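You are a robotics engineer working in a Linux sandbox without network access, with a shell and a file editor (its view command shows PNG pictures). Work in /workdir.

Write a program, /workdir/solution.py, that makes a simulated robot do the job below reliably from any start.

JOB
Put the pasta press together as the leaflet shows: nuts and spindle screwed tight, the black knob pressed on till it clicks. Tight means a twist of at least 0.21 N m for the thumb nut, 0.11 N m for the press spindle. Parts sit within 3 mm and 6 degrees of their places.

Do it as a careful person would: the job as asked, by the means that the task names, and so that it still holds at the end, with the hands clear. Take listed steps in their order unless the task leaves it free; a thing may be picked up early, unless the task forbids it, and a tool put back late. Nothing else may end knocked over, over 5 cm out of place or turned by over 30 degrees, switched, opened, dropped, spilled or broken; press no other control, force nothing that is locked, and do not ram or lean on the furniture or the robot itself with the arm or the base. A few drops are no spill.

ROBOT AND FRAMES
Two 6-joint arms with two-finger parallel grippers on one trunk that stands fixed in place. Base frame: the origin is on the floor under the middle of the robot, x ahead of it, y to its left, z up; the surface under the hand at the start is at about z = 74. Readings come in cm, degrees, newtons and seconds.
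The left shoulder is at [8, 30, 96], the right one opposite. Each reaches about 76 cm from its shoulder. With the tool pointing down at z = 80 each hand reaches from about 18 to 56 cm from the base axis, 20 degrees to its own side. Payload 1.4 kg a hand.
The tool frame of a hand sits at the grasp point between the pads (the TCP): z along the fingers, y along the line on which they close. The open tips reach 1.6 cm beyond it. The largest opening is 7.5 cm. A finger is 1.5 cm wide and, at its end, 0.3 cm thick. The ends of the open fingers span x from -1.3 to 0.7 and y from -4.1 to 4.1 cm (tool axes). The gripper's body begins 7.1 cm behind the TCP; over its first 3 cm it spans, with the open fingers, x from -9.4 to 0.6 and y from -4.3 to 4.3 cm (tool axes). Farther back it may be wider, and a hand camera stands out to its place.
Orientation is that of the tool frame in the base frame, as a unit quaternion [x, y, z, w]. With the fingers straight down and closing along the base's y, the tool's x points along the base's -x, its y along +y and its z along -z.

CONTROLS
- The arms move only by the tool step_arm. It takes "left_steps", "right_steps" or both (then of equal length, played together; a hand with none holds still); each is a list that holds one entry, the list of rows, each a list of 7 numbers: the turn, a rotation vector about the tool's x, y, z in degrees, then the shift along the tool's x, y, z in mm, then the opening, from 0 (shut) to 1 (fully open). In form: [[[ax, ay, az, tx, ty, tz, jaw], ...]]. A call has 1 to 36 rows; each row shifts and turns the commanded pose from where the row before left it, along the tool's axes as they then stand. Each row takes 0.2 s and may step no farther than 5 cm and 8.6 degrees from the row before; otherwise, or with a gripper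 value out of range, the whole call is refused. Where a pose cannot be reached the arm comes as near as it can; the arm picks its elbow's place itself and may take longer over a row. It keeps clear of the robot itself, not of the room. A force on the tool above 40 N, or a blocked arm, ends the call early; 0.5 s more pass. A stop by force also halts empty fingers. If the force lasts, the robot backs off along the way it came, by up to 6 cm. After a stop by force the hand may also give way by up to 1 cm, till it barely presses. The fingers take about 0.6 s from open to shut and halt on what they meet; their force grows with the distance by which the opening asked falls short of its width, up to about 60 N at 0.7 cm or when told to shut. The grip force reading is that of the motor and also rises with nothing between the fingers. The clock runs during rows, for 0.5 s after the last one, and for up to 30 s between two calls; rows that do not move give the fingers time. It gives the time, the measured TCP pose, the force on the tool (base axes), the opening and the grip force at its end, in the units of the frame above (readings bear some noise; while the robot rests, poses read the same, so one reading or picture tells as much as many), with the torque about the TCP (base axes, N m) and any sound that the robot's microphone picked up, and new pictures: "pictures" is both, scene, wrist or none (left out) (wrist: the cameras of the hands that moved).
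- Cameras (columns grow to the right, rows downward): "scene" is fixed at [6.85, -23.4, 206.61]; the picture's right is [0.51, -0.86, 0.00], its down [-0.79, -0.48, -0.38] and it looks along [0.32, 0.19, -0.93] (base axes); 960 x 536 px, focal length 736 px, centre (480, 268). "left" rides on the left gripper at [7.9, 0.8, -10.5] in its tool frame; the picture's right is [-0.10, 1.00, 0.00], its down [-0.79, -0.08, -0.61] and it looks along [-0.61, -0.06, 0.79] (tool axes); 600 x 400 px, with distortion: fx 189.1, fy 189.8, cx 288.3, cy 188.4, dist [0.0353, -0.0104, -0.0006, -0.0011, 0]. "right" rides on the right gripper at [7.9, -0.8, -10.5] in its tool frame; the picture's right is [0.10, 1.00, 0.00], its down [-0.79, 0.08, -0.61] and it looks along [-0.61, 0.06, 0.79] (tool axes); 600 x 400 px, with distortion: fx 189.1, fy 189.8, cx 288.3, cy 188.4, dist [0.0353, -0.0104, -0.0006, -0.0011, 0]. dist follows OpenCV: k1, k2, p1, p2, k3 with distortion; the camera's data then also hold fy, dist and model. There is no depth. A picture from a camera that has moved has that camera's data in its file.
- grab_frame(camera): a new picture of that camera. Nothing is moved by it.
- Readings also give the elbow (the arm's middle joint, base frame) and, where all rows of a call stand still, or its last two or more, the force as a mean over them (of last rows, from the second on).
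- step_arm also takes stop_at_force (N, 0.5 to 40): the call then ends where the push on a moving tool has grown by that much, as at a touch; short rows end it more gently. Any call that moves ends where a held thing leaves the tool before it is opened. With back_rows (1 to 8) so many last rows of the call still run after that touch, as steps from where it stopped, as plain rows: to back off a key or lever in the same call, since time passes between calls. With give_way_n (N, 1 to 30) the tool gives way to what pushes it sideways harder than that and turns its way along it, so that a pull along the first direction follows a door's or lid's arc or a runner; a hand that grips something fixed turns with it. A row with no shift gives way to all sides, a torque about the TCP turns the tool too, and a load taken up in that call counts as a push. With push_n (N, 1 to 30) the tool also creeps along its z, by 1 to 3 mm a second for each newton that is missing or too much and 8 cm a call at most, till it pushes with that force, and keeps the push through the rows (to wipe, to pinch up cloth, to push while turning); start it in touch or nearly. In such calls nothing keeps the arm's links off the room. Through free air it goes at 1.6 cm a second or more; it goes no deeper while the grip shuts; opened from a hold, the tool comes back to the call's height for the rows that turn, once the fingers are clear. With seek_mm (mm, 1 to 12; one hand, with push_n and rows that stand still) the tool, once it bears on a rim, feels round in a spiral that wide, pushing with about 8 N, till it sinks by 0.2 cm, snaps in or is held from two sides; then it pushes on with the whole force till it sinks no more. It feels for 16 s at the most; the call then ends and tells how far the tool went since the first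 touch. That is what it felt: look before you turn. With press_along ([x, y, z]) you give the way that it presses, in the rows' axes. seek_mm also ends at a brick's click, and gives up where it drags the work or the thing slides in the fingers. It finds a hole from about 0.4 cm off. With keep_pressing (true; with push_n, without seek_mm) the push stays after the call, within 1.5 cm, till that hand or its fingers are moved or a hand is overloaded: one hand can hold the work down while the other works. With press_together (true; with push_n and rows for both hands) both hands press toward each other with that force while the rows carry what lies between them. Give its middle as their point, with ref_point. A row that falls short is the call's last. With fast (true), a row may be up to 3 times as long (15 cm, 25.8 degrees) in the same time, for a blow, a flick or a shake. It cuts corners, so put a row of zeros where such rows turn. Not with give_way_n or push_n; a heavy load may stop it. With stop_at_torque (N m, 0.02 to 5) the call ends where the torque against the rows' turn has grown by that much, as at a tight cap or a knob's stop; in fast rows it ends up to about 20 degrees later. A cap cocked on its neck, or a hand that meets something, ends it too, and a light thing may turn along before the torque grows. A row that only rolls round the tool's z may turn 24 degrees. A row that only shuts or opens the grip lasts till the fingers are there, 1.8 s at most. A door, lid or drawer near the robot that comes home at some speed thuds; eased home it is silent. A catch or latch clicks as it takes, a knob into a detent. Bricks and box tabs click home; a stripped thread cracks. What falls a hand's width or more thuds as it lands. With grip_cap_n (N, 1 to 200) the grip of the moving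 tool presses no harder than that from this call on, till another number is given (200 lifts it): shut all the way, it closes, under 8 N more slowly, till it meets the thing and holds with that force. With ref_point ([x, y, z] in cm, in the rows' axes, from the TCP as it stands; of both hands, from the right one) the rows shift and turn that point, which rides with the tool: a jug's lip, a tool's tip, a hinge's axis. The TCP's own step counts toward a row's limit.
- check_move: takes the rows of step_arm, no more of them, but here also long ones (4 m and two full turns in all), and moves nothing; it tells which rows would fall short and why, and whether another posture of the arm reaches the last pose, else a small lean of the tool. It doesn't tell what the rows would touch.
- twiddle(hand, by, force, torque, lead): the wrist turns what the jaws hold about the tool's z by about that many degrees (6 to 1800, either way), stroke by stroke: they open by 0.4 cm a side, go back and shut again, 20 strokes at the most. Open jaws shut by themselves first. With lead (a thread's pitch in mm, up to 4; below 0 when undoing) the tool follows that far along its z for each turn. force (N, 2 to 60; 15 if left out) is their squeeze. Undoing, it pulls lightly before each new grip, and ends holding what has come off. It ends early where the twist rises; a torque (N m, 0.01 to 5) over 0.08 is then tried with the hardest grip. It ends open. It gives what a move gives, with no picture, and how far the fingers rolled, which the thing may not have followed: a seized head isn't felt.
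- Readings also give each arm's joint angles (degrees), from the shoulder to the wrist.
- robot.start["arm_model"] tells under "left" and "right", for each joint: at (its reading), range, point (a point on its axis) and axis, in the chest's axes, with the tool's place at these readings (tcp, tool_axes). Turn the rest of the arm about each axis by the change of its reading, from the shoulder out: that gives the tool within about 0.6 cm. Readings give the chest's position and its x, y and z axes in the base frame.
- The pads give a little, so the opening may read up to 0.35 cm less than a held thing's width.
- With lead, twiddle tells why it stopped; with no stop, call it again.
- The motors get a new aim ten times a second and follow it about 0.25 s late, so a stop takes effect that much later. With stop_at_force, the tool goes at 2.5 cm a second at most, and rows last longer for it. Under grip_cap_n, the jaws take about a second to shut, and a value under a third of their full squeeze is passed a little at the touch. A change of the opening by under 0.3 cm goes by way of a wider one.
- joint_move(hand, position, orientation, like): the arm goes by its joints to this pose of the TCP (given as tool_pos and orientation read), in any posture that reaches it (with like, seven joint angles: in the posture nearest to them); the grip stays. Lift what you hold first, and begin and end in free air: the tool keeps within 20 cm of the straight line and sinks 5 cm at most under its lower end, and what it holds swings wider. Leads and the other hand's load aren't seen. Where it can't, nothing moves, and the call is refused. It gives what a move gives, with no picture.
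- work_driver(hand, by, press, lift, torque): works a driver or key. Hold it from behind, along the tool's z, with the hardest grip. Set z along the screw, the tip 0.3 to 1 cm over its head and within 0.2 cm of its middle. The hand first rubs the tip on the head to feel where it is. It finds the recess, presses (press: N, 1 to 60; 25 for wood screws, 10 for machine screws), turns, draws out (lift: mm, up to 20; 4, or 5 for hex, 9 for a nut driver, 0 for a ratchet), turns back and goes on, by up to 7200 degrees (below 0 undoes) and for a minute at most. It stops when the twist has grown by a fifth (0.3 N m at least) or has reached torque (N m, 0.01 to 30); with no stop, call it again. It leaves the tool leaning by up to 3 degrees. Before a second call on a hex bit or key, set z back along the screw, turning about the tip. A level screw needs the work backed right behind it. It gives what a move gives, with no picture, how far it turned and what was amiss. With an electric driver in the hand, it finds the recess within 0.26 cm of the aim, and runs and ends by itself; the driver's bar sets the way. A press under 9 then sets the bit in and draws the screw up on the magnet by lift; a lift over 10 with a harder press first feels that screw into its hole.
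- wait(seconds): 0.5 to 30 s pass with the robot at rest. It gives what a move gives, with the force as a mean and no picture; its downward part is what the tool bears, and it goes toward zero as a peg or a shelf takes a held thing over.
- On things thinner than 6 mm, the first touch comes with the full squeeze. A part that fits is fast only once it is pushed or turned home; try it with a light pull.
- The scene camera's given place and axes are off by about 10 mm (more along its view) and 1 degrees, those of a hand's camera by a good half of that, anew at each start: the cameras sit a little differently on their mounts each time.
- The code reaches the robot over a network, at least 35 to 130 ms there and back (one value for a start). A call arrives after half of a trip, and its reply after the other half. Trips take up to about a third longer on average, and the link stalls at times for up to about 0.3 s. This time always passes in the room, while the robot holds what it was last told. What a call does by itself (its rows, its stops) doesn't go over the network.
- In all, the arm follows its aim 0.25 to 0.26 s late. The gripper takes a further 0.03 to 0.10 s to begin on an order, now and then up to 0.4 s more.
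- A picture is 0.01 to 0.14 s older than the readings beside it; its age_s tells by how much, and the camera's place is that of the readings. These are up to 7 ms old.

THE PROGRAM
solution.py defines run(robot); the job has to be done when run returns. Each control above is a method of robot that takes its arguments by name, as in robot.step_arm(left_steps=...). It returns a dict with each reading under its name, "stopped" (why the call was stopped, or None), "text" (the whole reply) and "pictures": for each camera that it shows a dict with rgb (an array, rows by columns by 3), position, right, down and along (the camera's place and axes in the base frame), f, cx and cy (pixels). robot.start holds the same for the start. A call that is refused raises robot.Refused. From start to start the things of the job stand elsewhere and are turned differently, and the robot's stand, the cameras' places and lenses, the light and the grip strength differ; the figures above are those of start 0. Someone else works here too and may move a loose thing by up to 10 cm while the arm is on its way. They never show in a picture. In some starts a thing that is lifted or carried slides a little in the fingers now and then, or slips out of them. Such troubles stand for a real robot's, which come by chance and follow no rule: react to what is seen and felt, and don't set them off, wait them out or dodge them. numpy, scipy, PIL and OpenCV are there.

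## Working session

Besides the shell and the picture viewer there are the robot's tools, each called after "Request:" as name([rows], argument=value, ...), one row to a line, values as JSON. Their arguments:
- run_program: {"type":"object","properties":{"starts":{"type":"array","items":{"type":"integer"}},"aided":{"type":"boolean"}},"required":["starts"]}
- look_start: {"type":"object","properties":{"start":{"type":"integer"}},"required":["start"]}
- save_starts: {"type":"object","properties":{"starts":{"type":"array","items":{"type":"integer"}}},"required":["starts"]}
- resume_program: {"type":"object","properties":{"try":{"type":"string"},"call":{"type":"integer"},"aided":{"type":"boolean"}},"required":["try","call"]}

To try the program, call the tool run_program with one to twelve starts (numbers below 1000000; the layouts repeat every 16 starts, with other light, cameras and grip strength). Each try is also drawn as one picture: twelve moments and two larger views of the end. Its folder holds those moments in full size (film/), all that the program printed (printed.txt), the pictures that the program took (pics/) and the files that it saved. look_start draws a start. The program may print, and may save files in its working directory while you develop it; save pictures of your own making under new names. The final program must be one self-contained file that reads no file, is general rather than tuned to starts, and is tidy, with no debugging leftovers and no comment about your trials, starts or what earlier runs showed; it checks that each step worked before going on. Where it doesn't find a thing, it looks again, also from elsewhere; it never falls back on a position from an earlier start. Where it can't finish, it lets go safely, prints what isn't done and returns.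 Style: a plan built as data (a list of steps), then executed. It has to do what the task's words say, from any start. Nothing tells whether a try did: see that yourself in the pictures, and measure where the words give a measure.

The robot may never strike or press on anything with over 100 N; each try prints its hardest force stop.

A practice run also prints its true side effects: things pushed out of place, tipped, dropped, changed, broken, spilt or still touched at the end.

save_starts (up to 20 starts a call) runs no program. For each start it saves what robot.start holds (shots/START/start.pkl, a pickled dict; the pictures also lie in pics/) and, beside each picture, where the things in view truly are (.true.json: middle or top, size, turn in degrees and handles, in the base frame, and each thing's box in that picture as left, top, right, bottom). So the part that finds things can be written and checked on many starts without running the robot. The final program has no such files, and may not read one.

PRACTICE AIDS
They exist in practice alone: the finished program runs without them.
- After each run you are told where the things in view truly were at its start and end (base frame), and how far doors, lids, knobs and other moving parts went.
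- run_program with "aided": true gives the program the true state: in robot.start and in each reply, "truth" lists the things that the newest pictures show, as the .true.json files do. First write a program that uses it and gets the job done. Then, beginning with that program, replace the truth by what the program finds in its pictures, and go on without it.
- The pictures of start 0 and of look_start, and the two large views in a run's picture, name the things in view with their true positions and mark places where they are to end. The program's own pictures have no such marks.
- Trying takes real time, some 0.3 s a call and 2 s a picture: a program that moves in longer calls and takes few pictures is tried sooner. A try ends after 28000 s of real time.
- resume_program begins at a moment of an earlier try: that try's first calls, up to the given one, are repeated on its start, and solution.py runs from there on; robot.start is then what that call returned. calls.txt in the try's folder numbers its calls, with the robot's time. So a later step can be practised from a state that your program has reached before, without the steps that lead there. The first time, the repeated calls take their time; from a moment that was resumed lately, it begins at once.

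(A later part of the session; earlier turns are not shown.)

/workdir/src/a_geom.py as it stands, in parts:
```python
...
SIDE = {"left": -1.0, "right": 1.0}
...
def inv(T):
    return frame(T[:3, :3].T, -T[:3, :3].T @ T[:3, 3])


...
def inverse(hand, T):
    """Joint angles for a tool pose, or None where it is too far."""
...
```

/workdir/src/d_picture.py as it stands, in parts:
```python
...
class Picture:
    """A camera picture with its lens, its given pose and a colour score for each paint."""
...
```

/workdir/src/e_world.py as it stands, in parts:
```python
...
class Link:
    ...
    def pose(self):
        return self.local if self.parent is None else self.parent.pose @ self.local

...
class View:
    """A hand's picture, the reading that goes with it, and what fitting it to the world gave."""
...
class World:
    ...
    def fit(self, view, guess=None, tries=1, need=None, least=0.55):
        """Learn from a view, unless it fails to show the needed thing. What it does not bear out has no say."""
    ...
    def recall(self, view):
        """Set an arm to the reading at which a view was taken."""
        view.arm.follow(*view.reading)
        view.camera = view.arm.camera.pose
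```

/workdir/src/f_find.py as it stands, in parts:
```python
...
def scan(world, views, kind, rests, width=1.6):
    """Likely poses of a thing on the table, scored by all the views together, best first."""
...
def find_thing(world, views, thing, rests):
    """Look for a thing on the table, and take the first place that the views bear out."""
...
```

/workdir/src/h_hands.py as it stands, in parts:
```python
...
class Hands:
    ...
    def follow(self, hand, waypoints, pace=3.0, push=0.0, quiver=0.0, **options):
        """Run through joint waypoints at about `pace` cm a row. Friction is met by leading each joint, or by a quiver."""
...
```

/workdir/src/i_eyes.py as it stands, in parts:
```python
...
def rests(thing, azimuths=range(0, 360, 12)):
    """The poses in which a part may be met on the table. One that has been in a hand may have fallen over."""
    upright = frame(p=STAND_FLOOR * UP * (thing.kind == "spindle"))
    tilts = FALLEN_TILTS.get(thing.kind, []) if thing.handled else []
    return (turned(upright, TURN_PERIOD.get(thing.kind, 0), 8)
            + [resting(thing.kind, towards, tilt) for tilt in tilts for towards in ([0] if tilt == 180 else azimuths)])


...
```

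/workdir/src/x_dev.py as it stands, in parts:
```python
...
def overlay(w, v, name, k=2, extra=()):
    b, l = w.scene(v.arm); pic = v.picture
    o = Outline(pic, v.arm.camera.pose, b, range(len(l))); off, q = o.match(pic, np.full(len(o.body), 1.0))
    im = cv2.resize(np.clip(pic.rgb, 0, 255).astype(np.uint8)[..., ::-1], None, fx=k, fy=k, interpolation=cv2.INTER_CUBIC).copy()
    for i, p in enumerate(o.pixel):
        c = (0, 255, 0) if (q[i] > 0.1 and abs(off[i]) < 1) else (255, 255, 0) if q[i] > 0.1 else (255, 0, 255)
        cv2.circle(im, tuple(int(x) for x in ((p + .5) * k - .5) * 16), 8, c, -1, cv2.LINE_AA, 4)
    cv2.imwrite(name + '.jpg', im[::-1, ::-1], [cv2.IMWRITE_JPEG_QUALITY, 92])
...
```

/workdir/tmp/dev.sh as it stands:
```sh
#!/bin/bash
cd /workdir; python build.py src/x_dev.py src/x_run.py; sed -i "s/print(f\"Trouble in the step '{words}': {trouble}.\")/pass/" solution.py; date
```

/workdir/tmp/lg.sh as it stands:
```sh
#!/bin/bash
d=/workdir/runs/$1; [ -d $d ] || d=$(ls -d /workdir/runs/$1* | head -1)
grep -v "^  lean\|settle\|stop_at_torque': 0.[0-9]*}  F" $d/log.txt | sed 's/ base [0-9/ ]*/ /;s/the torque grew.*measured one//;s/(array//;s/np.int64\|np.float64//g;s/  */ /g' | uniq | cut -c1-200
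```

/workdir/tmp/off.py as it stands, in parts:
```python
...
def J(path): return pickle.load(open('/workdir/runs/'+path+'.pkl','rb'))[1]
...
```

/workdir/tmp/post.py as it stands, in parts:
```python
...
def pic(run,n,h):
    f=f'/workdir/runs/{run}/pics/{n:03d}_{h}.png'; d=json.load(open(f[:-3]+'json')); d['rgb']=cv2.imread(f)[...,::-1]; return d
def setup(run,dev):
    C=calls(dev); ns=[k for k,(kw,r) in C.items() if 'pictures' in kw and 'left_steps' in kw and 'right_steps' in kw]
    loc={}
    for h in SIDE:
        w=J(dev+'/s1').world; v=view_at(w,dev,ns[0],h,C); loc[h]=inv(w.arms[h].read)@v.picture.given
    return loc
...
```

```bash
cd /workdir; cat src/c_models.py src/d_picture.py src/g_plan.py
```

```text
from b_shapes import *  # build:drop

POST_Y, POST_TOP, SEAT_FLOOR, SEAT_RIM, STAND_FLOOR = 5.2, 17.65, 4.95, 5.65, 0.8
SHAPES = {
    "base": [Hull([(x * (5.39 - cut), y * (8.9 - cut), z) for x in (-1, 1) for y in (-1, 1)
                   for cut, z in ((0.09, 0), (0, 0.09), (0, 1.21), (0.09, 1.3))], GREEN),
             box((-3.39, 3.39), (-6.77, 6.77), (3.82, SEAT_FLOOR), GREEN),
             Lathe([(3.2, SEAT_FLOOR), (3.2, SEAT_RIM), (2.4, SEAT_RIM), (2.4, SEAT_FLOOR)], GREEN)]
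            + [solid for y in (-POST_Y, POST_Y) for solid in
               (rod(1.0, 1.3, 3.82, GREEN, (0, y)), rod(0.39, SEAT_FLOOR, POST_TOP, POST, (0, y)))],
    "die": [Lathe([(0, 0), (2.15, 0), (2.3, 0.15), (2.3, 1.82), (2.15, 1.97), (0, 1.97)], BRASS)],
    "barrel": [Lathe([(2.35, 0), (2.79, 0), (2.79, 8.45), (2.35, 8.45), (2.35, 0)], [STEEL, STEEL, RIM, BORE])],
    "piston": [Lathe([(0, 0), (2.28, 0), (2.28, 1.5), (1.1, 1.5), (1.1, 4.17), (0, 4.17)], WHITE)],
    "yoke": [box((-1.8, 1.8), (-6.9, 6.9), (0, 1.8), RED),
             Lathe([(1.5, 1.8), (1.5, 2.15), (0.86, 2.15), (0, 2.15)], [BRASS, BRASS, HOLLOW])]
            + [Lathe([(0.45, 1.805), (0, 1.805)], HOLLOW, (0, y)) for y in (-POST_Y, POST_Y)],
    "nut": [Lathe([(0, 0), (0.9, 0), (0.9, 0.34), (1.48, 0.34), (1.48, 1.6), (0.42, 1.6), (0, 1.6)], [BRASS] * 5 + [HOLLOW])],
    "spindle": [Lathe([(0, 0), (0.62, 0), (0.77, 0.15), (0.77, 5.0), (1.4, 5.0), (1.4, 7.55), (0.76, 7.55), (0.76, 9.7),
                       (0.4, 9.9), (0.4, 10.95), (0, 10.95)], STEEL)],
    "stand": [box((-2.98, 2.98), (-2.98, 2.98), (0, 3.55), BLOCK)],
    "wheel": [Lathe([(3.85, 0), (4.53, 0), (4.68, 0.15), (4.68, 0.78), (4.53, 0.93), (3.85, 0.93), (3.7, 0.78),
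                     (3.7, 0.15), (3.85, 0)], RED),
              Lathe([(0, 0), (1.39, 0), (1.39, 2.29), (0.7, 2.29), (0, 2.29)], [RED, RED, RED, HOLLOW])]
             + [box((-3.8, 3.8), (-0.33, 0.33), (0.15, 0.78), RED, a) for a in (0, 60, 120)],
    "knob": [Lathe([(0, 0), (1.09, 0), (1.09, 1.62), (0.69, 2.07), (0, 2.07)], BLACK)],
    "leaflet": [Hull([(x, y, z) for x, z in ((0, 0), (9.2, 26.5), (18.4, 0)) for y in (-21, 21)], PAPER)],
    "leaflet's foot": [Hull([(0.35 * z + x, y, z) for x in (0, 0.2) for y in (-21, 21) for z in (0, 7)], WHITE)],
}
PAINT = {"base": GREEN, "die": BRASS, "barrel": STEEL, "piston": WHITE, "yoke": RED, "nut": BRASS,
         "spindle": STEEL, "stand": BLOCK, "wheel": RED, "knob": BLACK, "leaflet's foot": WHITE}
WEIGHT = {"die": 2.1, "barrel": 3.7, "piston": 0.4, "yoke": 2.3, "nut": 0.7, "spindle": 2.0, "wheel": 1.2, "knob": 0.1}
# How far the axis of a fallen part may be tilted where it comes to rest.
FALLEN_TILTS = {"die": [90], "barrel": [90], "piston": [90, 114], "spindle": [90], "nut": [90, 180], "knob": [90, 180]}
TURN_PERIOD = {"base": 180, "yoke": 180, "stand": 90, "wheel": 60}

PINCH = np.array([-0.3, 0.0, 0.9])
# A finger in three levels, tip first: tool z, x of its two edges, thickness.
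FINGER_LEVELS = [(1.32, 0.32, -0.85, 0.27), (-1.45, 0.32, -3.25, 0.76), (-4.27, 0.32, -6.3, 1.92)]


def finger(side):
    rings = [[(x, side * y, z) for x in (near, far) for y in (0, thick)] for z, near, far, thick in FINGER_LEVELS]
    return [Hull(rings[0] + rings[1], BLACK), Hull(rings[1] + rings[2], BLACK),
            Hull([(x, side * y, z) for z, xs in ((-4.27, (0.5, -6.5)), (-6.2, (0.8, -9.2)), (-7.6, (0.8, -9.4)))
                  for x in xs for y in (-0.1, 2.3)], HIDDEN)]


JAW_LEVELS = [(1.6, 0.7, -1.3, 0.35), (-0.8, 0.7, -2.9, 0.75), (-2.7, 0.7, -5.0, 1.55), (-3.9, 0.7, -6.4, 1.7),
              (-5.2, 0.7, -9.4, 2.55), (-7.6, 0.7, -9.4, 2.6)]
FINGERS = {side: finger(side) for side in (-1, 1)}
PALM = [box((-9.6, 0.8), (-4.4, 4.4), (-10.1, -6.0), HIDDEN), box((-13.0, -0.9), (-3.9, 3.9), (-21.0, -10.1), HIDDEN)]
BOOM = [Hull([(x, y, z) for x, z in ((-1, -12.2), (-1, -10.8), (9, -9.7), (11, -12), (9, -14)) for y in (-2.3, 2.3)], HIDDEN)]
MARK = {"base": (0, 0, 3.5), "die": (0, 0, 1), "barrel": (0, 0, 8.4), "piston": (0, 0, 1.5), "yoke": (0, 3.2, 1), "nut": (0, 0, 0.8),
        "spindle": (0, 0, 7), "stand": (0, 0, 2), "wheel": (0, 0, 0.8), "knob": (0, 0, 1), "leaflet's foot": (1, 0, 3)}
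from c_models import *  # build:drop

TABLE_Z = 74.0
WOOD_RGB = np.array([175.0, 130.0, 85.0])
SCORED = (GREEN, RED, BRASS, WHITE, BLACK, HOLLOW)


def ramp(value, low, high):
    return np.clip((value - low) / (high - low), 0.0, 1.0)


class Picture:
    """A camera picture with its lens, its given pose and a colour score for each paint."""

    def __init__(self, data):
        self.rgb = np.asarray(data["rgb"], np.float32)
        self.focal = np.array([data["f"], data.get("fy", data["f"])], float)
        self.middle = np.array([data["cx"], data["cy"]], float) - 0.5
        self.dist = np.asarray(data["dist"] if data.get("dist") is not None else np.zeros(5), float)
        axes = Rotation.from_matrix(np.c_[data["right"], data["down"], data["along"]]).as_matrix()
        self.given = frame(axes, data["position"])
        self.size = np.array(self.rgb.shape[1::-1])
        self.grade()

    def project(self, points):
        depth = np.maximum(points[..., 2], 1e-3)
        x, y = np.clip(points[..., 0] / depth, -9, 9), np.clip(points[..., 1] / depth, -9, 9)
        (k1, k2, p1, p2, k3), (fx, fy), (cx, cy) = self.dist.tolist(), self.focal.tolist(), self.middle.tolist()
        r2 = np.minimum(x * x + y * y, 5.0)
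        scale = 1 + r2 * (k1 + r2 * (k2 + r2 * k3)) + 2 * (p1 * y + p2 * x)
        return np.stack([(x * scale + p2 * r2) * fx + cx, (y * scale + p1 * r2) * fy + cy], -1)

    def rays(self, pixels):
        flat = ((np.asarray(pixels, float) - self.middle) / self.focal).reshape(-1, 1, 2)
        flat = cv2.undistortPoints(flat, np.eye(3), self.dist).reshape(-1, 2)
        return unit(np.c_[flat, np.ones(len(flat))])

    def shows(self, pixels, margin=0.0):
        half = (self.size - 1) / 2
        return (np.abs(pixels[..., 0] - half[0]) <= half[0] - margin) & (np.abs(pixels[..., 1] - half[1]) <= half[1] - margin)

    def grade(self):
        """Balance the colours on the wooden table top and score every pixel for each paint."""
        spots = np.array([(x, y, TABLE_Z) for x in np.arange(25, 70, 1.5) for y in np.arange(-50, 42, 1.5)])
        pixels = self.project(apply(inv(self.given), spots))
        colours = sample(self.rgb, pixels[self.shows(pixels)][None])[0] if self.shows(pixels).any() else np.zeros((0, 3))
        colours = colours[(colours[:, 0] > 1.12 * colours[:, 1]) & (colours[:, 1] > 1.15 * colours[:, 2])]
        colours = colours[colours[:, 1] > 60]
        if len(colours) > 30:
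            self.rgb = self.rgb * (WOOD_RGB / np.median(colours, 0)).astype(np.float32)
        r, g, b = np.moveaxis(np.log(cv2.GaussianBlur(self.rgb, (0, 0), 0.6) + 8.0), 2, 0)
        u, v = r - g, g - b
        level = np.exp(np.maximum(r, g))
        self.score = np.zeros((HIDDEN + 1,) + self.rgb.shape[:2], np.float32)
        self.score[ROOM] = ramp(np.abs(u - 0.32), 0.2, 0.12) * ramp(np.abs(v - 0.42), 0.26, 0.15) * ramp(level, 55, 100)
        self.score[GREEN] = ramp(-u, 0.02, 0.2) * ramp(level, 170, 140)
        self.score[RED] = ramp(u - v, 0.2, 0.45) * ramp(u, 0.4, 0.6)
        self.score[BRASS] = ramp(v, 0.52, 0.68) * ramp(v - u, 0.0, 0.15)
        self.score[WHITE] = ramp(u + v, 0.45, 0.3) * ramp(level, 105, 135)
        self.score[BLACK] = ramp(level, 105, 80) * ramp(u + v, 0.7, 0.5) * ramp(u, -0.2, -0.05)
        self.score[HOLLOW] = ramp(level, 130, 80)
        self.grey = (ramp(u + v, 0.68, 0.48) * ramp(level, 45, 70)).astype(np.float32)


def sample(image, pixels):
    pixels = np.ascontiguousarray(pixels, np.float32)
    return cv2.remap(image, pixels, None, cv2.INTER_LINEAR, borderMode=cv2.BORDER_REPLICATE)


class Outline:
    """Visible points on the borders between paints, as a camera should see them."""

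    def __init__(self, picture, camera, bodies, wanted):
        eye, to_camera = camera[:3, 3], inv(camera)
        parts = [(np.zeros(0, int), np.zeros((0, 3)), np.zeros((0, 3)), np.zeros((0, 3)), np.zeros(0, int))]
        for index in wanted:
            solids, pose = bodies[index]
            o, T = apply(inv(pose), eye), to_camera @ pose
            for k, solid in enumerate(solids):
                step = 2.0 * max(np.linalg.norm(solid.centre - o), 8.0) / picture.focal[0]
                for points, tangents in solid.edges(o, step):
                    parts.append((np.full(len(points), index), points, apply(T, points), tangents @ T[:3, :3].T, np.full(len(points), k)))
        self.body, self.local, self.seen, tangents, self.solid = (np.concatenate(column) for column in zip(*parts))
        self.pixel = picture.project(self.seen)
        self.normal = unit(picture.project(self.seen + 0.01 * tangents) - self.pixel)[:, ::-1] * [1, -1]
        self.keep((self.seen[:, 2] > 2.0) & picture.shows(self.pixel, 4))
        self.inner = self.outer = np.zeros(len(self.body), int)
        self.clear = np.zeros(len(self.body), bool)
        if not len(self.body):
            return
        offsets = np.array([-2.6, -1.2, -0.15, 0.15, 1.2, 2.6])
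        rays = picture.rays(self.pixel + offsets[:, None, None] * self.normal) @ camera[:3, :3].T
        depth, paint, owner = (a.reshape(len(offsets), -1) for a in cast(bodies, eye, rays))
        distance = np.linalg.norm(self.seen, axis=1)
        flip = np.where(owner[2] == owner[3], np.abs(depth[3] - distance) < np.abs(depth[2] - distance),
                        owner[3] == self.body)
        self.normal[flip] *= -1
        depth, paint, owner = (np.where(flip, a[::-1], a) for a in (depth, paint, owner))
        self.inner, self.outer = paint[2], paint[3]
        self.clear = (paint[0] == paint[2]) & (paint[5] == paint[3])
        self.keep((owner[2] == self.body) & (np.abs(depth[2] - distance) < 0.03 * distance)
                  & (depth[3] > 0.985 * distance) & (paint[2] != paint[3]) & (paint[1] == paint[2])
                  & (paint[4] == paint[3]) & (paint != HIDDEN).all(0) & ((paint[2] != WHITE) | (paint[3] != PAPER))
                  & ((paint[2] != GLARE) | (owner[3] == self.body)))
        self.keep(np.sort(np.unique(self.pixel // 2, axis=0, return_index=True)[1]))

    def keep(self, which):
        for name, value in vars(self).items():
            setattr(self, name, value[which])

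    def match(self, picture, spread):
        """For each point, how far along its normal the picture has that border, and how plainly."""
        reach = np.ceil(min(3 * spread.max(), 24.0)) + 4
        s = np.arange(-reach, reach + 0.25, 0.5)
        line = self.pixel[:, None] + s[:, None] * self.normal[:, None]
        across = self.normal[:, None, ::-1] * [1, -1]
        colour = sum(sample(picture.rgb, line + k * across) for k in (-0.8, 0, 0.8)) / 3
        cell = np.clip(np.rint(line).astype(int), 0, picture.size - 1)
        first, second = (picture.score[paint[:, None], cell[..., 1], cell[..., 0]] for paint in (self.inner, self.outer))
        before, after = (lambda a: a[:, :-8]), (lambda a: a[:, 8:])
        jump = after(colour) - before(colour)
        slope = cv2.sepFilter2D(colour, -1, np.array([-1, -2, -1.7, 0, 1.7, 2, 1]) / 8.7, np.ones(1))[:, 4:-4]
        strength = np.maximum((slope * unit(jump)).sum(2), 0)
        fit = np.maximum(before(first) - after(first), after(second) - before(second))
        plain = ~np.isin(self.inner, SCORED) & ~np.isin(self.outer, SCORED)
        fit = np.where(plain[:, None], 0.5, fit)
        quality = np.maximum(fit, 0) * strength / (strength + 6.0)
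        peak = np.zeros(strength.shape, bool)
        peak[:, 1:-1] = (strength[:, 1:-1] >= strength[:, :-2]) & (strength[:, 1:-1] > strength[:, 2:])
        s = s[4:-4]
        merit = peak * quality * np.sqrt(strength) * np.exp(-0.25 * (s / spread[:, None]) ** 2) * (np.abs(s) <= 3 * spread[:, None])
        rows, at = np.arange(len(merit)), np.clip(merit.argmax(1), 1, len(s) - 2)
        a, b, c = ((slope[rows, at + k] * unit(jump[rows, at])).sum(1) for k in (-1, 0, 1))
        offset = s[at] + 0.5 * np.clip(0.5 * (a - c) / np.minimum(a - 2 * b + c, -1e-6), -1, 1)
        return offset, np.where(merit[rows, at] > 0, quality[rows, at], 0.0)

    def leverage(self, picture):
        """Pixels along the normal for a turn and a shift of each point in the camera's frame."""
        pull = np.stack([((picture.project(self.seen + 1e-3 * axis) - self.pixel) * self.normal).sum(1)
                         for axis in np.eye(3)], 1) / 1e-3
        return np.c_[np.cross(self.seen, pull), pull]
from f_find import *  # build:drop
from functools import cache
from scipy.spatial.distance import cdist

JOINT_LEVER = np.array([0.9, 0.9, 0.7, 0.45, 0.3, 0.2])
ESCAPES = [UP] + [turn("z", yaw) @ [0.85, 0.0, 0.5] for yaw in range(0, 360, 45)]
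LIMB_RADIUS = 4.0
BALL = unit(np.array([(x, y, z) for x in (-1, 0, 1) for y in (-1, 0, 1) for z in (-1, 0, 1)], float))


class Trouble(Exception):
    """A step did not work out."""


def skin(solids, step=0.8):
    """Points spread over the edges and round faces of some solids."""
    points = []
    for solid in solids:
        if isinstance(solid, Hull):
            points += [solid.corners] + [along(*solid.corners[line], step)[0] for line in solid.lines]
            continue
        for a, b, _ in solid.faces():
            for r, z in np.linspace(a, b, 2 + int(np.linalg.norm(b - a) / step)):
                angle = np.linspace(0, 2 * np.pi, 6 + int(5 * r / step), endpoint=False)
                points.append(solid.at + np.c_[r * np.cos(angle), r * np.sin(angle), z + 0 * angle])
    return np.unique(np.vstack(points).round(3), axis=0)


SKIN = {kind: skin(solids) for kind, solids in SHAPES.items()}
MIDDLE = {kind: points.max(0) * UP / 2 for kind, points in SKIN.items()}


def resting(kind, towards, tilt):
    """The pose of a part that touches the table, its middle over the origin and its axis tilted towards an azimuth."""
    R = turn("z", towards) @ turn("y", tilt)
    return frame(R, [*-R[:2] @ MIDDLE[kind], -(SKIN[kind] @ R[2]).min()])


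def hand_solids(opening):
    return PALM + BOOM + [Hull([(x, side * (opening / 2 + y), z) for z, near, far, thick in JAW_LEVELS[k:k + 2]
                                for x in (near, far) for y in (0, thick)], HIDDEN)
                          for k in range(len(JAW_LEVELS) - 1) for side in (-1, 1)]


def joint_margin(q):
    """Degrees left to the nearest joint limit; a nearly straight elbow counts as one."""
    return -np.inf if q is None else min((q - JOINT_RANGE[:, 0]).min(), (JOINT_RANGE[:, 1] - q).min(), q[2] - 26.0)


def pinch_pose(point, heading, lean):
    return tool_pose(point, heading, lean) @ frame(p=-PINCH)


class Space:
    """The room that one hand has, with what it holds, among the things and the other hand."""

    def __init__(self, world, arm, opening, without=(), other_poses=None):
        other = world.arms[OTHER[arm.hand]]
        things = [thing for thing in world.known() if thing not in without]
        self.arm, self.solids = arm, hand_solids(opening)
        self.load = [(thing.kind, thing.local) for thing in things if thing.parent is arm.tool]
        own = np.vstack([solid.corners for solid in self.solids])
        self.corners = np.vstack([own] + [apply(local, SKIN[kind]) for kind, local in self.load])
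        self.behind_tips = own[own[:, 2] < 0]
        self.points = np.vstack([np.zeros((0, 3))] + [apply(thing.pose, SKIN[thing.kind]) for thing in things
                                                      if thing.parent is not arm.tool])
        self.walls = [(thing.solids[0], inv(thing.pose)) for thing in things if thing.kind == "leaflet"]
        poses, cloud = [other.tool.pose] if other_poses is None else other_poses, skin(hand_solids(7.5), 2.0)
        self.rival = np.vstack([np.zeros((0, 3))] + [apply(pose, cloud) for pose in poses]
                               + [point + LIMB_RADIUS * BALL for pose in poses for point in other.limbs(pose)])

    def clearance(self, pose, enough=3.0):
        """The narrowest gap, in cm, with the tool at this pose."""
        corners, limbs = apply(pose, self.corners), self.arm.limbs(pose)
        gap = min(enough, corners[:, 2].min() + 0.9, apply(pose, self.behind_tips)[:, 2].min() - 0.5, limbs[:, 2].min() - LIMB_RADIUS)
        for wall, T in self.walls:
            gap = min(gap, wall.distance(apply(T, corners)).min(), wall.distance(apply(T, limbs)).min() - LIMB_RADIUS)
        for cloud, berth in ((self.points, 0.0), (self.rival, 2.0)):
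            gap = min(gap, cdist(limbs, cloud).min(initial=np.inf) - LIMB_RADIUS - berth)
            for solids, local in [(self.solids, np.eye(4))] + [(SHAPES[kind], local) for kind, local in self.load]:
                points = apply(inv(pose @ local), cloud)
                reach = (points * points).sum(1)
                for solid in solids:
                    near = reach - 2 * points @ solid.centre < (solid.radius + max(gap, 0) + berth) ** 2 - solid.centre @ solid.centre
                    if near.any():
                        gap = min(gap, solid.distance(points[near]).min() - berth)
        return gap

    def easiest(self, goals, rise, failed=()):
        """Among tool poses, the one with most room and reach, and unlike those that failed: its cost, and that pose."""
        arm, best = self.arm, (np.inf, None)
        for goal in filter(arm.off_the_trunk, goals):
            poses = [shifted(goal, up * UP) for up in (0, rise / 2, rise)]
            margin = min(joint_margin(arm.joints_for(pose)) for pose in poses)
            if margin > 2 and (gap := min(map(self.clearance, poses))) > -0.28:
                askew = abs(wrap(heading_of(goal) - arm.bearing(goal[:3, 3]))) / 200 + abs(goal[2, 1])
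                alike = sum(np.exp(-np.sum(untwist(inv(pose) @ goal) ** 2 / variances(25, 2))) for pose in failed)
                best = min(best, ((0.7 / (gap + 0.3) + 10 / margin + askew) * 1.5 ** alike, goal), key=lambda option: option[0])
        return best

    def free_spot(self):
        """A place on the table, away from all things and so near the arm that the hand can lean either way."""
        handy = apply(self.arm.parent.pose, (37, -24 * SIDE[self.arm.hand], TABLE_Z)) * [1, 1, 0]
        shifts = square(14, 2) * [0.35, 1, 0]
        room = cdist(handy + shifts, self.points * [1, 1, 0]).min(1)
        return handy + shifts[np.argmax(np.minimum(room, 12) - 0.2 * np.linalg.norm(shifts, axis=1))]

    def escape(self, pose):
        """Poses that lead from a tight place upward into the open, always towards more room."""
        way = [pose]
        while len(way) < 9 and self.clearance(way[-1]) < 2.3:
            steps = [shifted(way[-1], step) for step in ESCAPES]
            steps = [step for step in steps if joint_margin(self.arm.joints_for(step)) > 1]
            room = [self.clearance(step) + 0.3 * (step[2, 3] - way[-1][2, 3]) for step in steps]
            if max(room, default=-np.inf) < self.clearance(way[-1]):
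                break
            way.append(steps[np.argmax(room)])
        return way

    def route(self, goal):
        """Stretches of joint waypoints to a pose, each with its pace: out of the present place, across and in."""
        arm = self.arm
        out, into = self.escape(arm.tool.pose), self.escape(goal)
        tight = [(pose[:3, 3], self.clearance(pose)) for pose in (out[-1], into[-1])]

        def clear(way, berth):
            for a, b in zip(way, way[1:]):
                line = np.linspace(a, b, 2 + int(np.abs(b - a) @ JOINT_LEVER / (berth + 0.5)))[1:]
                for q in line[np.argsort(np.arange(1, len(line) + 1) * 0.618 % 1)]:
                    pose = arm.pose_at(q)
                    need = min([berth] + [gap - 0.3 + 0.08 * berth * np.linalg.norm(pose[:3, 3] - p) for p, gap in tight])
                    if self.clearance(pose, need) < need:
                        return False
            return True

        def legs(pose):
            home, back, front = unit(np.array([arm.root() - pose[:3, 3], pose[:3, 0], -arm.parent.pose[:3, 0]]) * [1, 1, 0])
            for up in (0, 3, 6, 10, 14, 19):
                for aside in (0, 4 * home, 9 * home, 15 * home, 4 * back, 9 * back, 8 * front):
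                    way = [arm.joints_for(shifted(pose, part * (up * UP + aside))) for part in (0, 0.25, 0.5, 0.75, 1)]
                    if way[0] is not None and min(map(joint_margin, way)) >= min(1, joint_margin(way[0])):
                        yield way

        exits, entries = list(legs(out[-1])) or [[arm.joints]], list(legs(into[-1]))
        pairs = sorted(((i, j) for i in range(len(exits)) for j in range(len(entries))), key=lambda pair: np.linalg.norm(
            np.diff(exits[pair[0]] + entries[pair[1]][::-1], axis=0) * JOINT_LEVER, axis=1).sum())
        for berth in (2.5, 1.4, 0.7):
            open_exit, open_entry = (cache(lambda k, ways=ways: clear(ways[k], berth)) for ways in (exits, entries))
            for i, j in pairs:
                if open_exit(i) and open_entry(j) and clear([exits[i][-1], entries[j][-1]], berth):
                    return [([arm.joints_for(pose) for pose in out[1:]], 0.8), (exits[i] + entries[j][::-1], berth + 0.3),
                            ([arm.joints_for(pose) for pose in into[-2::-1]], 0.8)]
        raise Trouble(f"the {arm.hand} hand has no clear way")


def viewpoint(world, space, picture, targets, eyes, hiding=()):
    """The tool pose that best shows the target points, among eyes given as (place, merit)."""
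    arm, options = space.arm, []
    bodies = [(thing.solids, thing.pose) for thing in world.known()] + list(hiding)
    for eye, merit in eyes:
        distance = np.linalg.norm(targets - eye, axis=1)
        unhidden = cast(bodies, eye, unit(targets - eye))[0] > distance - 4.0
        for heading in arm.bearing(eye) + np.arange(-90, 91, 15):
            for lean in range(-15, 76, 15):
                pose = tool_pose(eye, heading, lean) @ frame(p=-arm.camera.local[:3, 3])
                seen = apply(inv(pose @ arm.camera.local), targets)
                shown = unhidden & (seen[:, 2] > 0) & picture.shows(picture.project(seen), 25)
                if shown.mean() > 0.4 and joint_margin(arm.joints_for(pose)) > 8 and arm.off_the_trunk(pose):
                    shown &= np.isinf(cast([(space.solids, pose)], eye, unit(targets - eye))[0])
                    options.append((merit + 2 * shown.mean() + unit(seen)[:, 2].mean(), pose))
    for _, pose in sorted(options, key=lambda option: -option[0]):
        if space.clearance(pose) >= 2.5:
            return pose
    raise Trouble(f"the {arm.hand} hand has no place to look from")
```

```bash
cd /workdir; export OMP_NUM_THREADS=1; cat tmp/off.py; cat tmp/mo.py; python tmp/mo.py 033_start66:pics/071_left.png 033_start66:pics/088_left.png 033_start66:pics/106_left.png 033_start66:pics/158_left.png; cat runs/033_start66/printed.txt; ls runs/033_start66/pics | head -80 | tr '\n' ' '
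```

```text
import sys,os,pickle,types,time,subprocess
os.chdir('/workdir/tmp')
m=types.ModuleType('<run_path>');sys.modules['<run_path>']=m
src=open('/workdir/solution.py').read()
exec(compile(src,'/workdir/solution.py','exec'),m.__dict__)
m.note=lambda *a:print(*a)
globals().update({k:v for k,v in m.__dict__.items() if not k.startswith('__')})
def J(path): return pickle.load(open('/workdir/runs/'+path+'.pkl','rb'))[1]
import json,glob
def calls(run):
    f=open(f'/workdir/runs/{run}/calls.pkl','rb'); out={}
    while True:
        try: n,kw,r=pickle.load(f)
        except EOFError: return out
        out[n]=(kw,r)
def view_at(w,run,n,hand,C=None):
    C=C or calls(run); ns=[k for k,(kw,r) in C.items() if 'pictures' in kw and hand+'_steps' in kw]
    files=sorted(glob.glob(f'/workdir/runs/{run}/pics/*_{hand}.png'),key=lambda f:int(os.path.basename(f).split('_')[0]))
    f=files[len(files)-len(ns)+ns.index(n)]; d=json.load(open(f[:-3]+'json')); d['rgb']=cv2.imread(f)[...,::-1]; r=C[n][1]
    for h,arm in w.arms.items():
        arm.follow(frame(Rotation.from_quat(r[h+'_orientation']).as_matrix(),r[h+'_tool_pos']),np.delete(r[h+'_joint angles'],2),r[h+'_opening'])
    return View(w.arms[hand],d)
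"""mo.py run:name ... -> tmp/a.png montage of overlay pictures (2 per row); name may have @x,y,w crop"""
import sys,cv2,glob,numpy as np
ims=[]
for a in sys.argv[1:]:
    run,n=a.split(':'); crop=None
    if '@' in n: n,c=n.split('@'); crop=list(map(int,c.split(',')))
    f=f'/workdir/runs/{run}/'+(n if '.' in n else f'o{int(n[:-1]):04d}{n[-1]}.jpg'); im=cv2.imread(glob.glob(f)[0])
    if crop: x,y,w=crop; im=im[max(y-w//3,0):y+w//3,max(x-w//2,0):x+w//2]
    im=cv2.resize(im,(780,520),interpolation=cv2.INTER_AREA if im.shape[1]>780 else cv2.INTER_CUBIC); cv2.putText(im,a,(5,18),0,.55,(0,255,255),1); ims.append(im)
if len(ims)%2: ims.append(ims[0]*0)
cv2.imwrite('/workdir/tmp/a.png',np.vstack([np.hstack(ims[i:i+2]) for i in range(0,len(ims),2)]))
Trouble in the step 'stand the barrel over the die': the barrel is not seen where it was.
Trouble in the step 'stand the barrel over the die': the barrel is not seen where it was.
Trouble in the step 'stand the barrel over the die': the barrel is not seen where it was.
Trouble in the step 'stand the barrel over the die': the barrel is not seen where it was.
Trouble in the step 'stand the barrel over the die': the barrel is not seen where it was.
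Trouble in the step 'stand the barrel over the die': the barrel is not seen where it was.
The pasta press is put together.
000_left.json 000_left.png 000_right.json 000_right.png 000_scene.json 000_scene.png 003_left.json 003_left.png 003_right.json 003_right.png 007_left.json 007_left.png 007_right.json 007_right.png 011_left.json 011_left.png 011_right.json 011_right.png 016_left.json 016_left.png 019_left.json 019_left.png 021_left.json 021_left.png 024_left.json 024_left.png 029_left.json 029_left.png 034_left.json 034_left.png 034_right.json 034_right.png 040_left.json 040_left.png 040_right.json 040_right.png 046_left.json 046_left.png 046_right.json 046_right.png 050_left.json 050_left.png 050_right.json 050_right.png 053_left.json 053_left.png 053_right.json 053_right.png 056_left.json 056_left.png 056_right.json 056_right.png 060_left.json 060_left.png 060_right.json 060_right.png 065_left.json 065_left.png 065_right.json 065_right.png 071_left.json 071_left.png 076_left.json 076_left.png 076_right.json 076_right.png 080_left.json 080_left.png 080_right.json 080_right.png 083_left.json 083_left.png 083_right.json 083_right.png 088_left.json 088_left.png 094_left.json 094_left.png 094_right.json 094_right.png 
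```

View /workdir/tmp/a.png

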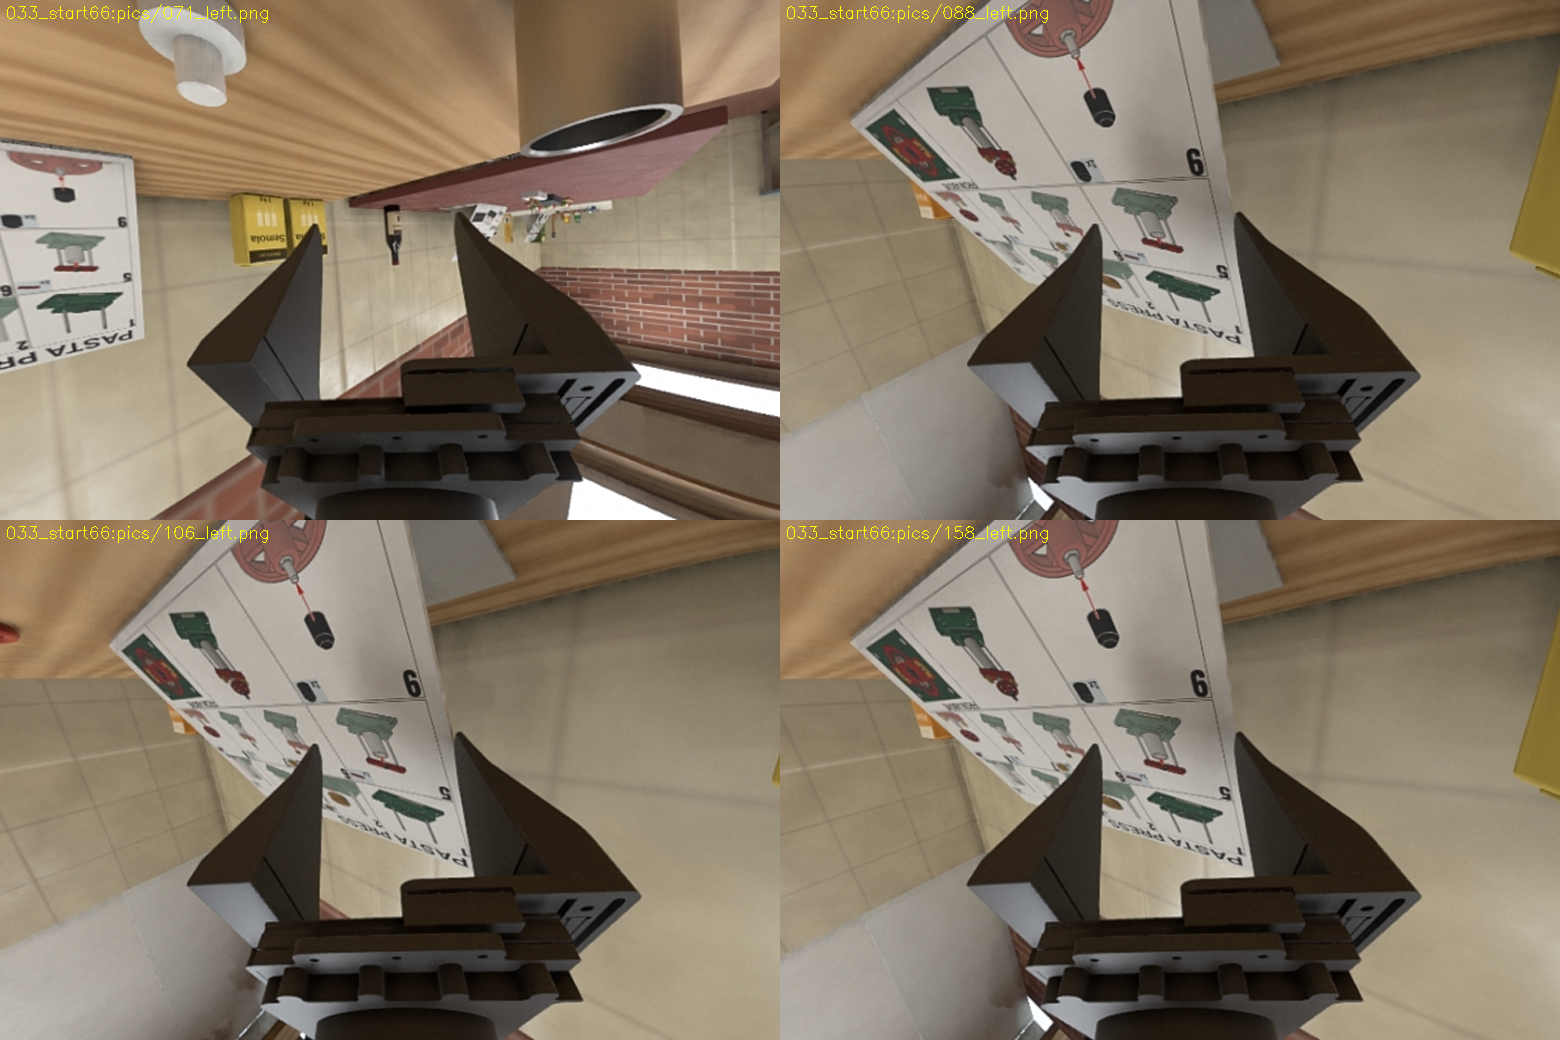

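```bash
cd /workdir; export OMP_NUM_THREADS=1; tmp/dev.sh; cat > tmp/p66.py <<'E'
__name__='x'
exec(open('/workdir/tmp/post.py').read())
run,dev='033_start66','034_start66'; loc=setup(run,dev)
w=J(dev+'/s2').world
b=w.things['barrel']; print(b.pose[:3,3], w.things['leaflet'].pose, b.handled); b.known=False
views=[]
for n in (76,80,83):
    D={h:pic(run,n,h) for h in SIDE}
    for h,arm in w.arms.items():
        read=Picture(D[h]).given@inv(loc[h]); arm.follow(read,inverse(h,read),0.2)
    vs=[View(w.arms[h],D[h]) for h in SIDE]
    for v in vs: w.fit(v)
    views+=vs
found=scan(w,views,'barrel',rests(b))
for s,p in found[:6]: print(s,p[:3,3])
print(find_thing(w,views,b,rests(b)),b.pose[:3,3],b.debug)
for k,v in enumerate(views):
    w.recall(v); overlay(w,v,f'/workdir/tmp/q{k}')
pickle.dump((w,views),open('/workdir/tmp/p66.pkl','wb'))
E
python tmp/p66.py; python - <<'E'
import cv2,numpy as np
ims=[cv2.resize(cv2.imread(f'/workdir/tmp/q{k}.jpg'),(780,520),interpolation=cv2.INTER_AREA) for k in (0,2,4,1)]
cv2.imwrite('/workdir/tmp/a.png',np.vstack([np.hstack(ims[:2]),np.hstack(ims[2:])]))
E
```

```text
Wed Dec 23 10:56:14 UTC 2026
[-10.28  32.49   0.  ] [[ 1.   -0.   -0.   24.97]
 [-0.    1.    0.    0.7 ]
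 [-0.    0.    1.    0.  ]
 [ 0.    0.    0.    1.  ]] False
0.4666517 [26.69 22.22  0.  ]
0.4041810830434163 [-18.28  38.08   0.  ]
0.25486528873443604 [-23.83  21.48   0.  ]
0.24970093 [21.36 16.39  0.  ]
0.2294959 [23.45 22.18  0.  ]
0.20157412 [3.51 4.22 0.  ]
True [27.13 22.29 -0.  ] (0.47, [0.4, 0.25], (np.int64(28), np.int64(45)))
```

View /workdir/tmp/a.png

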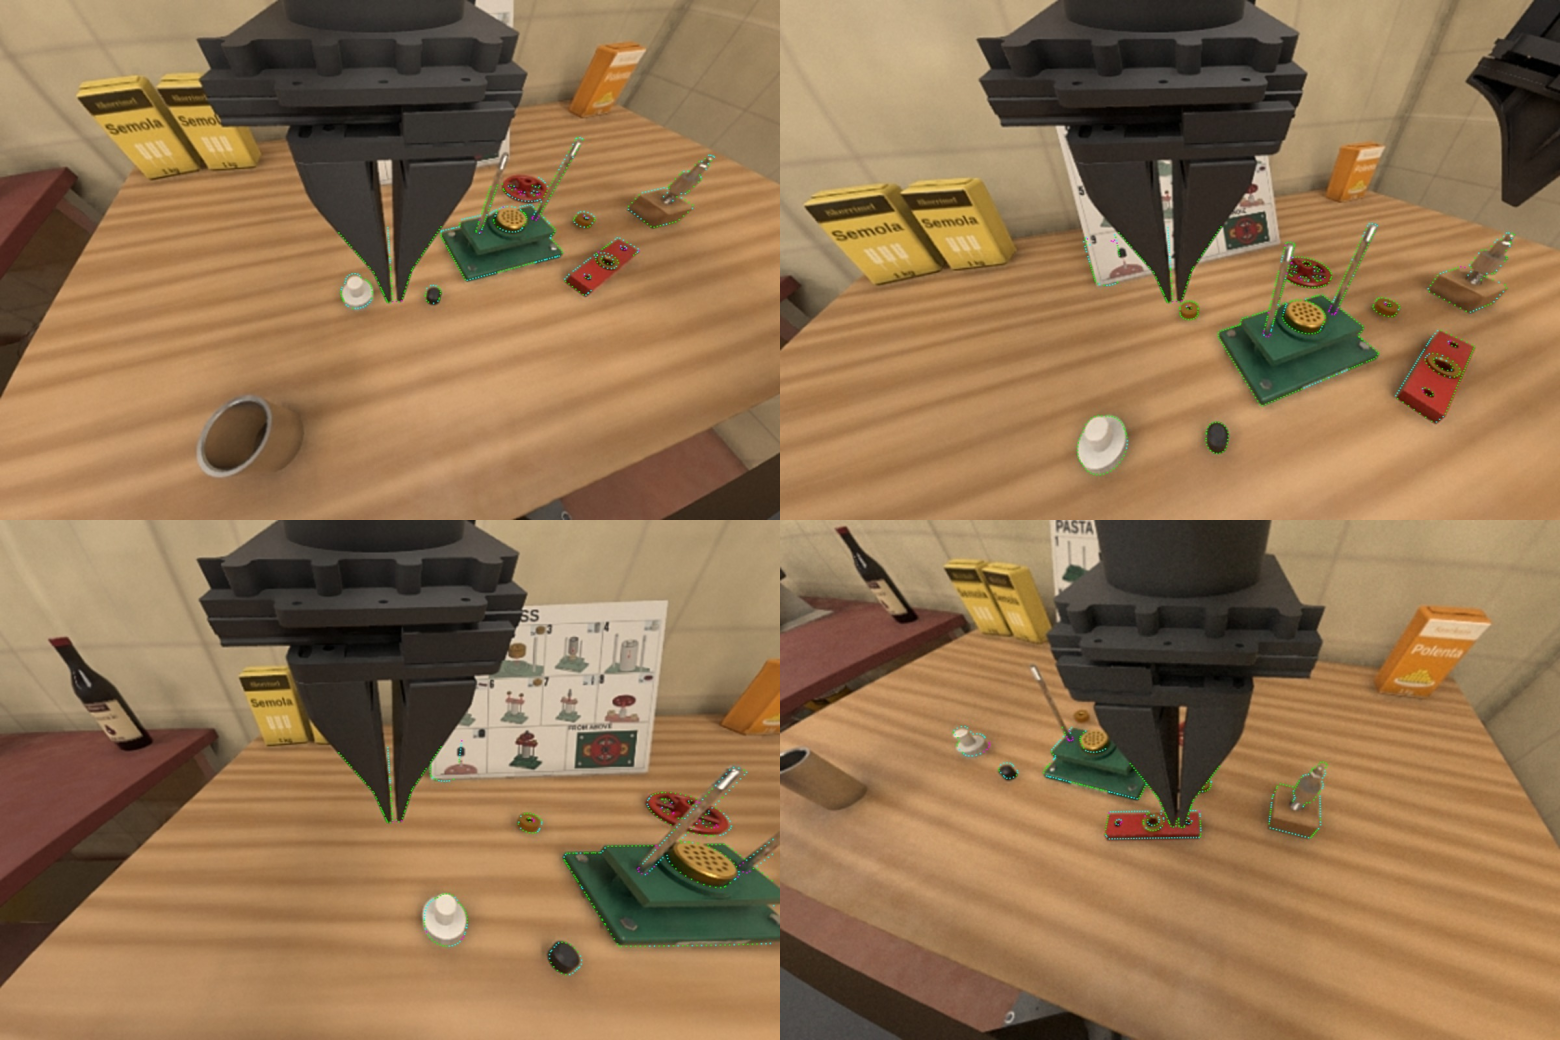

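```bash
cd /workdir; tmp/lg.sh 034_start73 | sed -n 1,75p
```

```text
== 0 find the and the parts
 find yoke True [ -6.38 -18.94 -0. ] [-0. -0. 1.] (0.52, [0.24, 0.21], ((183), (190)))
 find wheel True [ 5.72 -22.53 -0. ] [-0. 0. 1.] (0.65, [0.14, 0.14], ((169), (176)))
 find die True [-1.61 15.44 0. ] [0. 0. 1.] (0.84, [0.35, 0.3], ((43), (46)))
 find piston True [-2.92 24.86 0. ] [0. 0. 1.] (0.76, [0.05, 0.05], ((32), (37)))
 find barrel True [ 9.38 27.38 0. ] [0. 0. 1.] (0.59, [0.3, 0.25], ((31), (34)))
 find spindle True [ -1.55 -33.02 0.8 ] [ 0. -0. 1.] (0.52, [0.23, 0.21], ((47), (67)))
 find knob True [ 4.71 20.91 0. ] [0. 0. 1.] (0.43, [0.1, 0.0], ((24), (24)))
 find nut True [ 1.28 -12.9 0. ] [0. 0. 1.] (0.76, [0.68, 0.26], ((10), (10)))
 find nut True [ 9.22 10.11 0. ] [0. 0. 1.] (0.68, [0.28, 0.15], ((25), (29)))
SAVED s1 call 9 t 12.8
== 1 lay the die in the base
 grip 3.82 left 50 -25.0 0.0 True [-0.77 -0. -0.64] [-0.87 0. -0.5 ]
 #13 look die [-1.62 15.48 -0. ] [-0. 0.] 55/88 true [-1.5 15.4 0. ] 0 -78.0
 #15 look die [-1.68 15.51 -0. ] [-0. 0.] 51/62 true [-1.5 15.4 0. ] 0 -78.0
 #17 look die [-1.69 15.52 -0. ] [-0. 0.] 59/78 true [-1.5 15.4 0. ] 0 -78.0
 #19 look die [-1.68 15.52 -0. ] [-0. 0.] 51/77 true [-1.5 15.4 0. ] 0 -78.0
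 pick error [-0.11 0.29 -0.06 1.09 -0.29 -0.11]
 #23 look die [-1.55 15.42 3.02] [3.3 1.4] 37/71 true [-1.4 15.4 3. ] 0 -78.0
 #27 look die [-0.27 -0.07 7.78] [-7.4 1.5] 42/70 22/37 true [-0.4 0. 7.2] 11 -54.0
 #30 look die [0.16 0.22 6.66] [-6.7 2.1] 46/70 22/33 true [0. 0.3 6.1] 10 -54.0
 #33 look die [0.04 0.03 6.73] [-7.3 2.6] 50/72 23/34 true [-0.1 0.1 6.2] 10 -54.0
 enter [0.01 0.01 5.55] [0.5, -0.2, -1.2]
 #35 look die [-0.05 0.04 5.51] [-5.9 2.1] 34/38 16/31 true [-0.2 0.1 4.9] 10 -54.0
 enter [-0.05 0.04 5.51] [-0.1, -0.5, -2.1]
 #38 look die [-0.13 -0.02 5.44] [-6.1 1.9] 35/36 21/28 true [-0.2 0. 4.8] 11 -54.0
 #42 look die [ 0.05 -0.01 5.16] [0.7 0.2] 36/43 2/35 true [-0.1 0. 5. ] 0 -53.0
 among [0.64 0.62 0.25 0.02 0.48]
 seen False [ 0.05 -0.01 5.17] [0.5 0.23]
 #46 look die [-0.02 -0.03 4.89] [-0.7 1.3] 0/0 49/61 true [-0.1 0. 5. ] 0 -53.0
 among [0.84 0.84 0.64 0.29 0.92]
 seen True [-0.04 -0.22 5.3 ] [-10.19 3.62]
TROUBLE the die does not rest in its place
 #47 look die [-0.01 -0.03 4.88] [-1.1 1.5] 0/0 54/63 true [-0.1 0. 5. ] 0 -53.0
 among [0.86 0.82 0.6 0.34 0.93]
 seen True [ 0.02 -0.23 5.3 ] [-12.85 3.19]
 #49 look die [-0.01 -0.04 4.9 ] [-1.4 1.7] 0/0 49/57 true [-0.1 0. 5. ] 0 -53.0
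 among [0.86 0.78 0.6 0.27 0.97]
 seen True [ 0. -0.24 5.3 ] [-12.61 3.65]
 #53 look die [-0. -0.24 5.3 ] [-12.6 3.7] 0/55 true [-0.1 0. 5. ] 0 -53.0
TROUBLE the die is not seen where it was
 #54 look die [0.07 0.01 5.18] [ 0.4 -0.5] 24/32 9/12 true [-0.1 0. 5. ] 0 -53.0
 among [0.78 0.63 0.44 0.06 0.14]
 seen True [0.06 0.01 5.23] [-0.85 -0.39]
SAVED s2 call 54 t 161.5
== 2 stand the barrel over the die
 grip 3.07 left 50 -9.96 0.0 True [-0.77 -0. -0.64] [-0.77 0. -0.64]
 #58 look barrel [ 9.35 27.3 0. ] [0. 0.] 193/244 true [ 9.4 27.3 0. ] 0 -88.0
 #60 look barrel [ 9.34 27.3 0. ] [0. 0.] 180/225 true [ 9.4 27.3 0. ] 0 -88.0
 #62 look barrel [ 9.35 27.28 0. ] [0. 0.] 134/151 true [ 9.4 27.3 0. ] 0 -88.0
 pick error [-0.03 0.73 -0.02 -0.21 -0.1 -0.41]
 #65 look barrel [ 9.16 27.32 2.23] [-0.4 -0.2] 129/141 true [ 9.1 27.3 2.2] 1 -88.0
 #69 look barrel [0.02 0.04 8.26] [ 0.8 -0.3] 127/139 69/94 true [0. 0. 8.2] 1 -78.0
 #73 look barrel [ 0.06 -0.07 7.68] [0.1 0. ] 126/139 75/95 true [ 0. -0.1 7.7] 0 -78.0
 #75 look barrel [0. 0.01 7.36] [-0. 0.1] 124/137 73/92 true [0. 0. 7.4] 0 -78.0
 enter [0.03 0.02 6.34] [-0.5, -0.1, -2.6]
 #77 look barrel [-0. 0. 6.33] [ 0.3 -0. ] 123/137 69/86 true [0. 0. 6.4] 0 -78.0
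 enter [-0. 0. 6.33] [-0.4, -0.6, -3.5]
 #79 look barrel [0.12 0.03 5.73] [-0.3 -0.1] 118/142 69/90 true [0. 0. 5.8] 0 -78.0
 #83 look barrel [0.03 0.06 5.68] [ 0.6 -0.1] 168/220 74/91 true [0. 0.1 5.7] 0 -78.0
 among [0.82 0.62 0.56 0.59 0.78]
 seen True [0.02 0.07 5.68] [ 0.6 -0.1]
SAVED s3 call 83 t 229.7
== 3 put the piston in the barrel
 grip 3.79 left 40 -15.08 0.0 True [-0.64 -0. -0.77] [-0.64 0. -0.77]
 #89 look piston [-2.87 24.86 -0. ] [-0. 0.] 97/99 true [-2.9 24.9 0. ] 0 -60.0
 #91 look piston [-2.84 24.85 -0. ] [-0. 0.] 103/103 true [-2.9 24.9 0. ] 0 -60.0
 #93 look piston [-2.82 24.88 -0. ] [-0. 0.] 104/105 true [-2.9 24.9 0. ] 0 -60.0
 #95 look piston [-2.82 24.89 -0. ] [-0. 0.] 101/107 true [-2.9 24.9 0. ] 0 -60.0
 pick error [ 0.22 0.1 0.07 0.57 -0.67 -0.58]
 #99 look piston [-2.89 24.79 3.08] [ 0.1 -0.2] 76/77 true [-2.9 24.7 2.9] 0 -59.0
 #103 look piston [-0.02 -0.1 15.68] [-0.2 -0.1] 29/31 42/53 true [-0.1 -0.1 15.6] 0 -45.0
 #107 look piston [ 0.08 0.07 14.71] [-0.6 -0.3] 34/38 39/58 true [ 0. 0.1 14.6] 0 -44.0
 #109 look piston [ 0.02 0.01 14.58] [-0.2 0.1] 36/41 47/56 true [ 0. 0. 14.5] 0 -44.0
 enter [ 0.09 0.11 13.68] [0.7, -0.1, 1.1]
```

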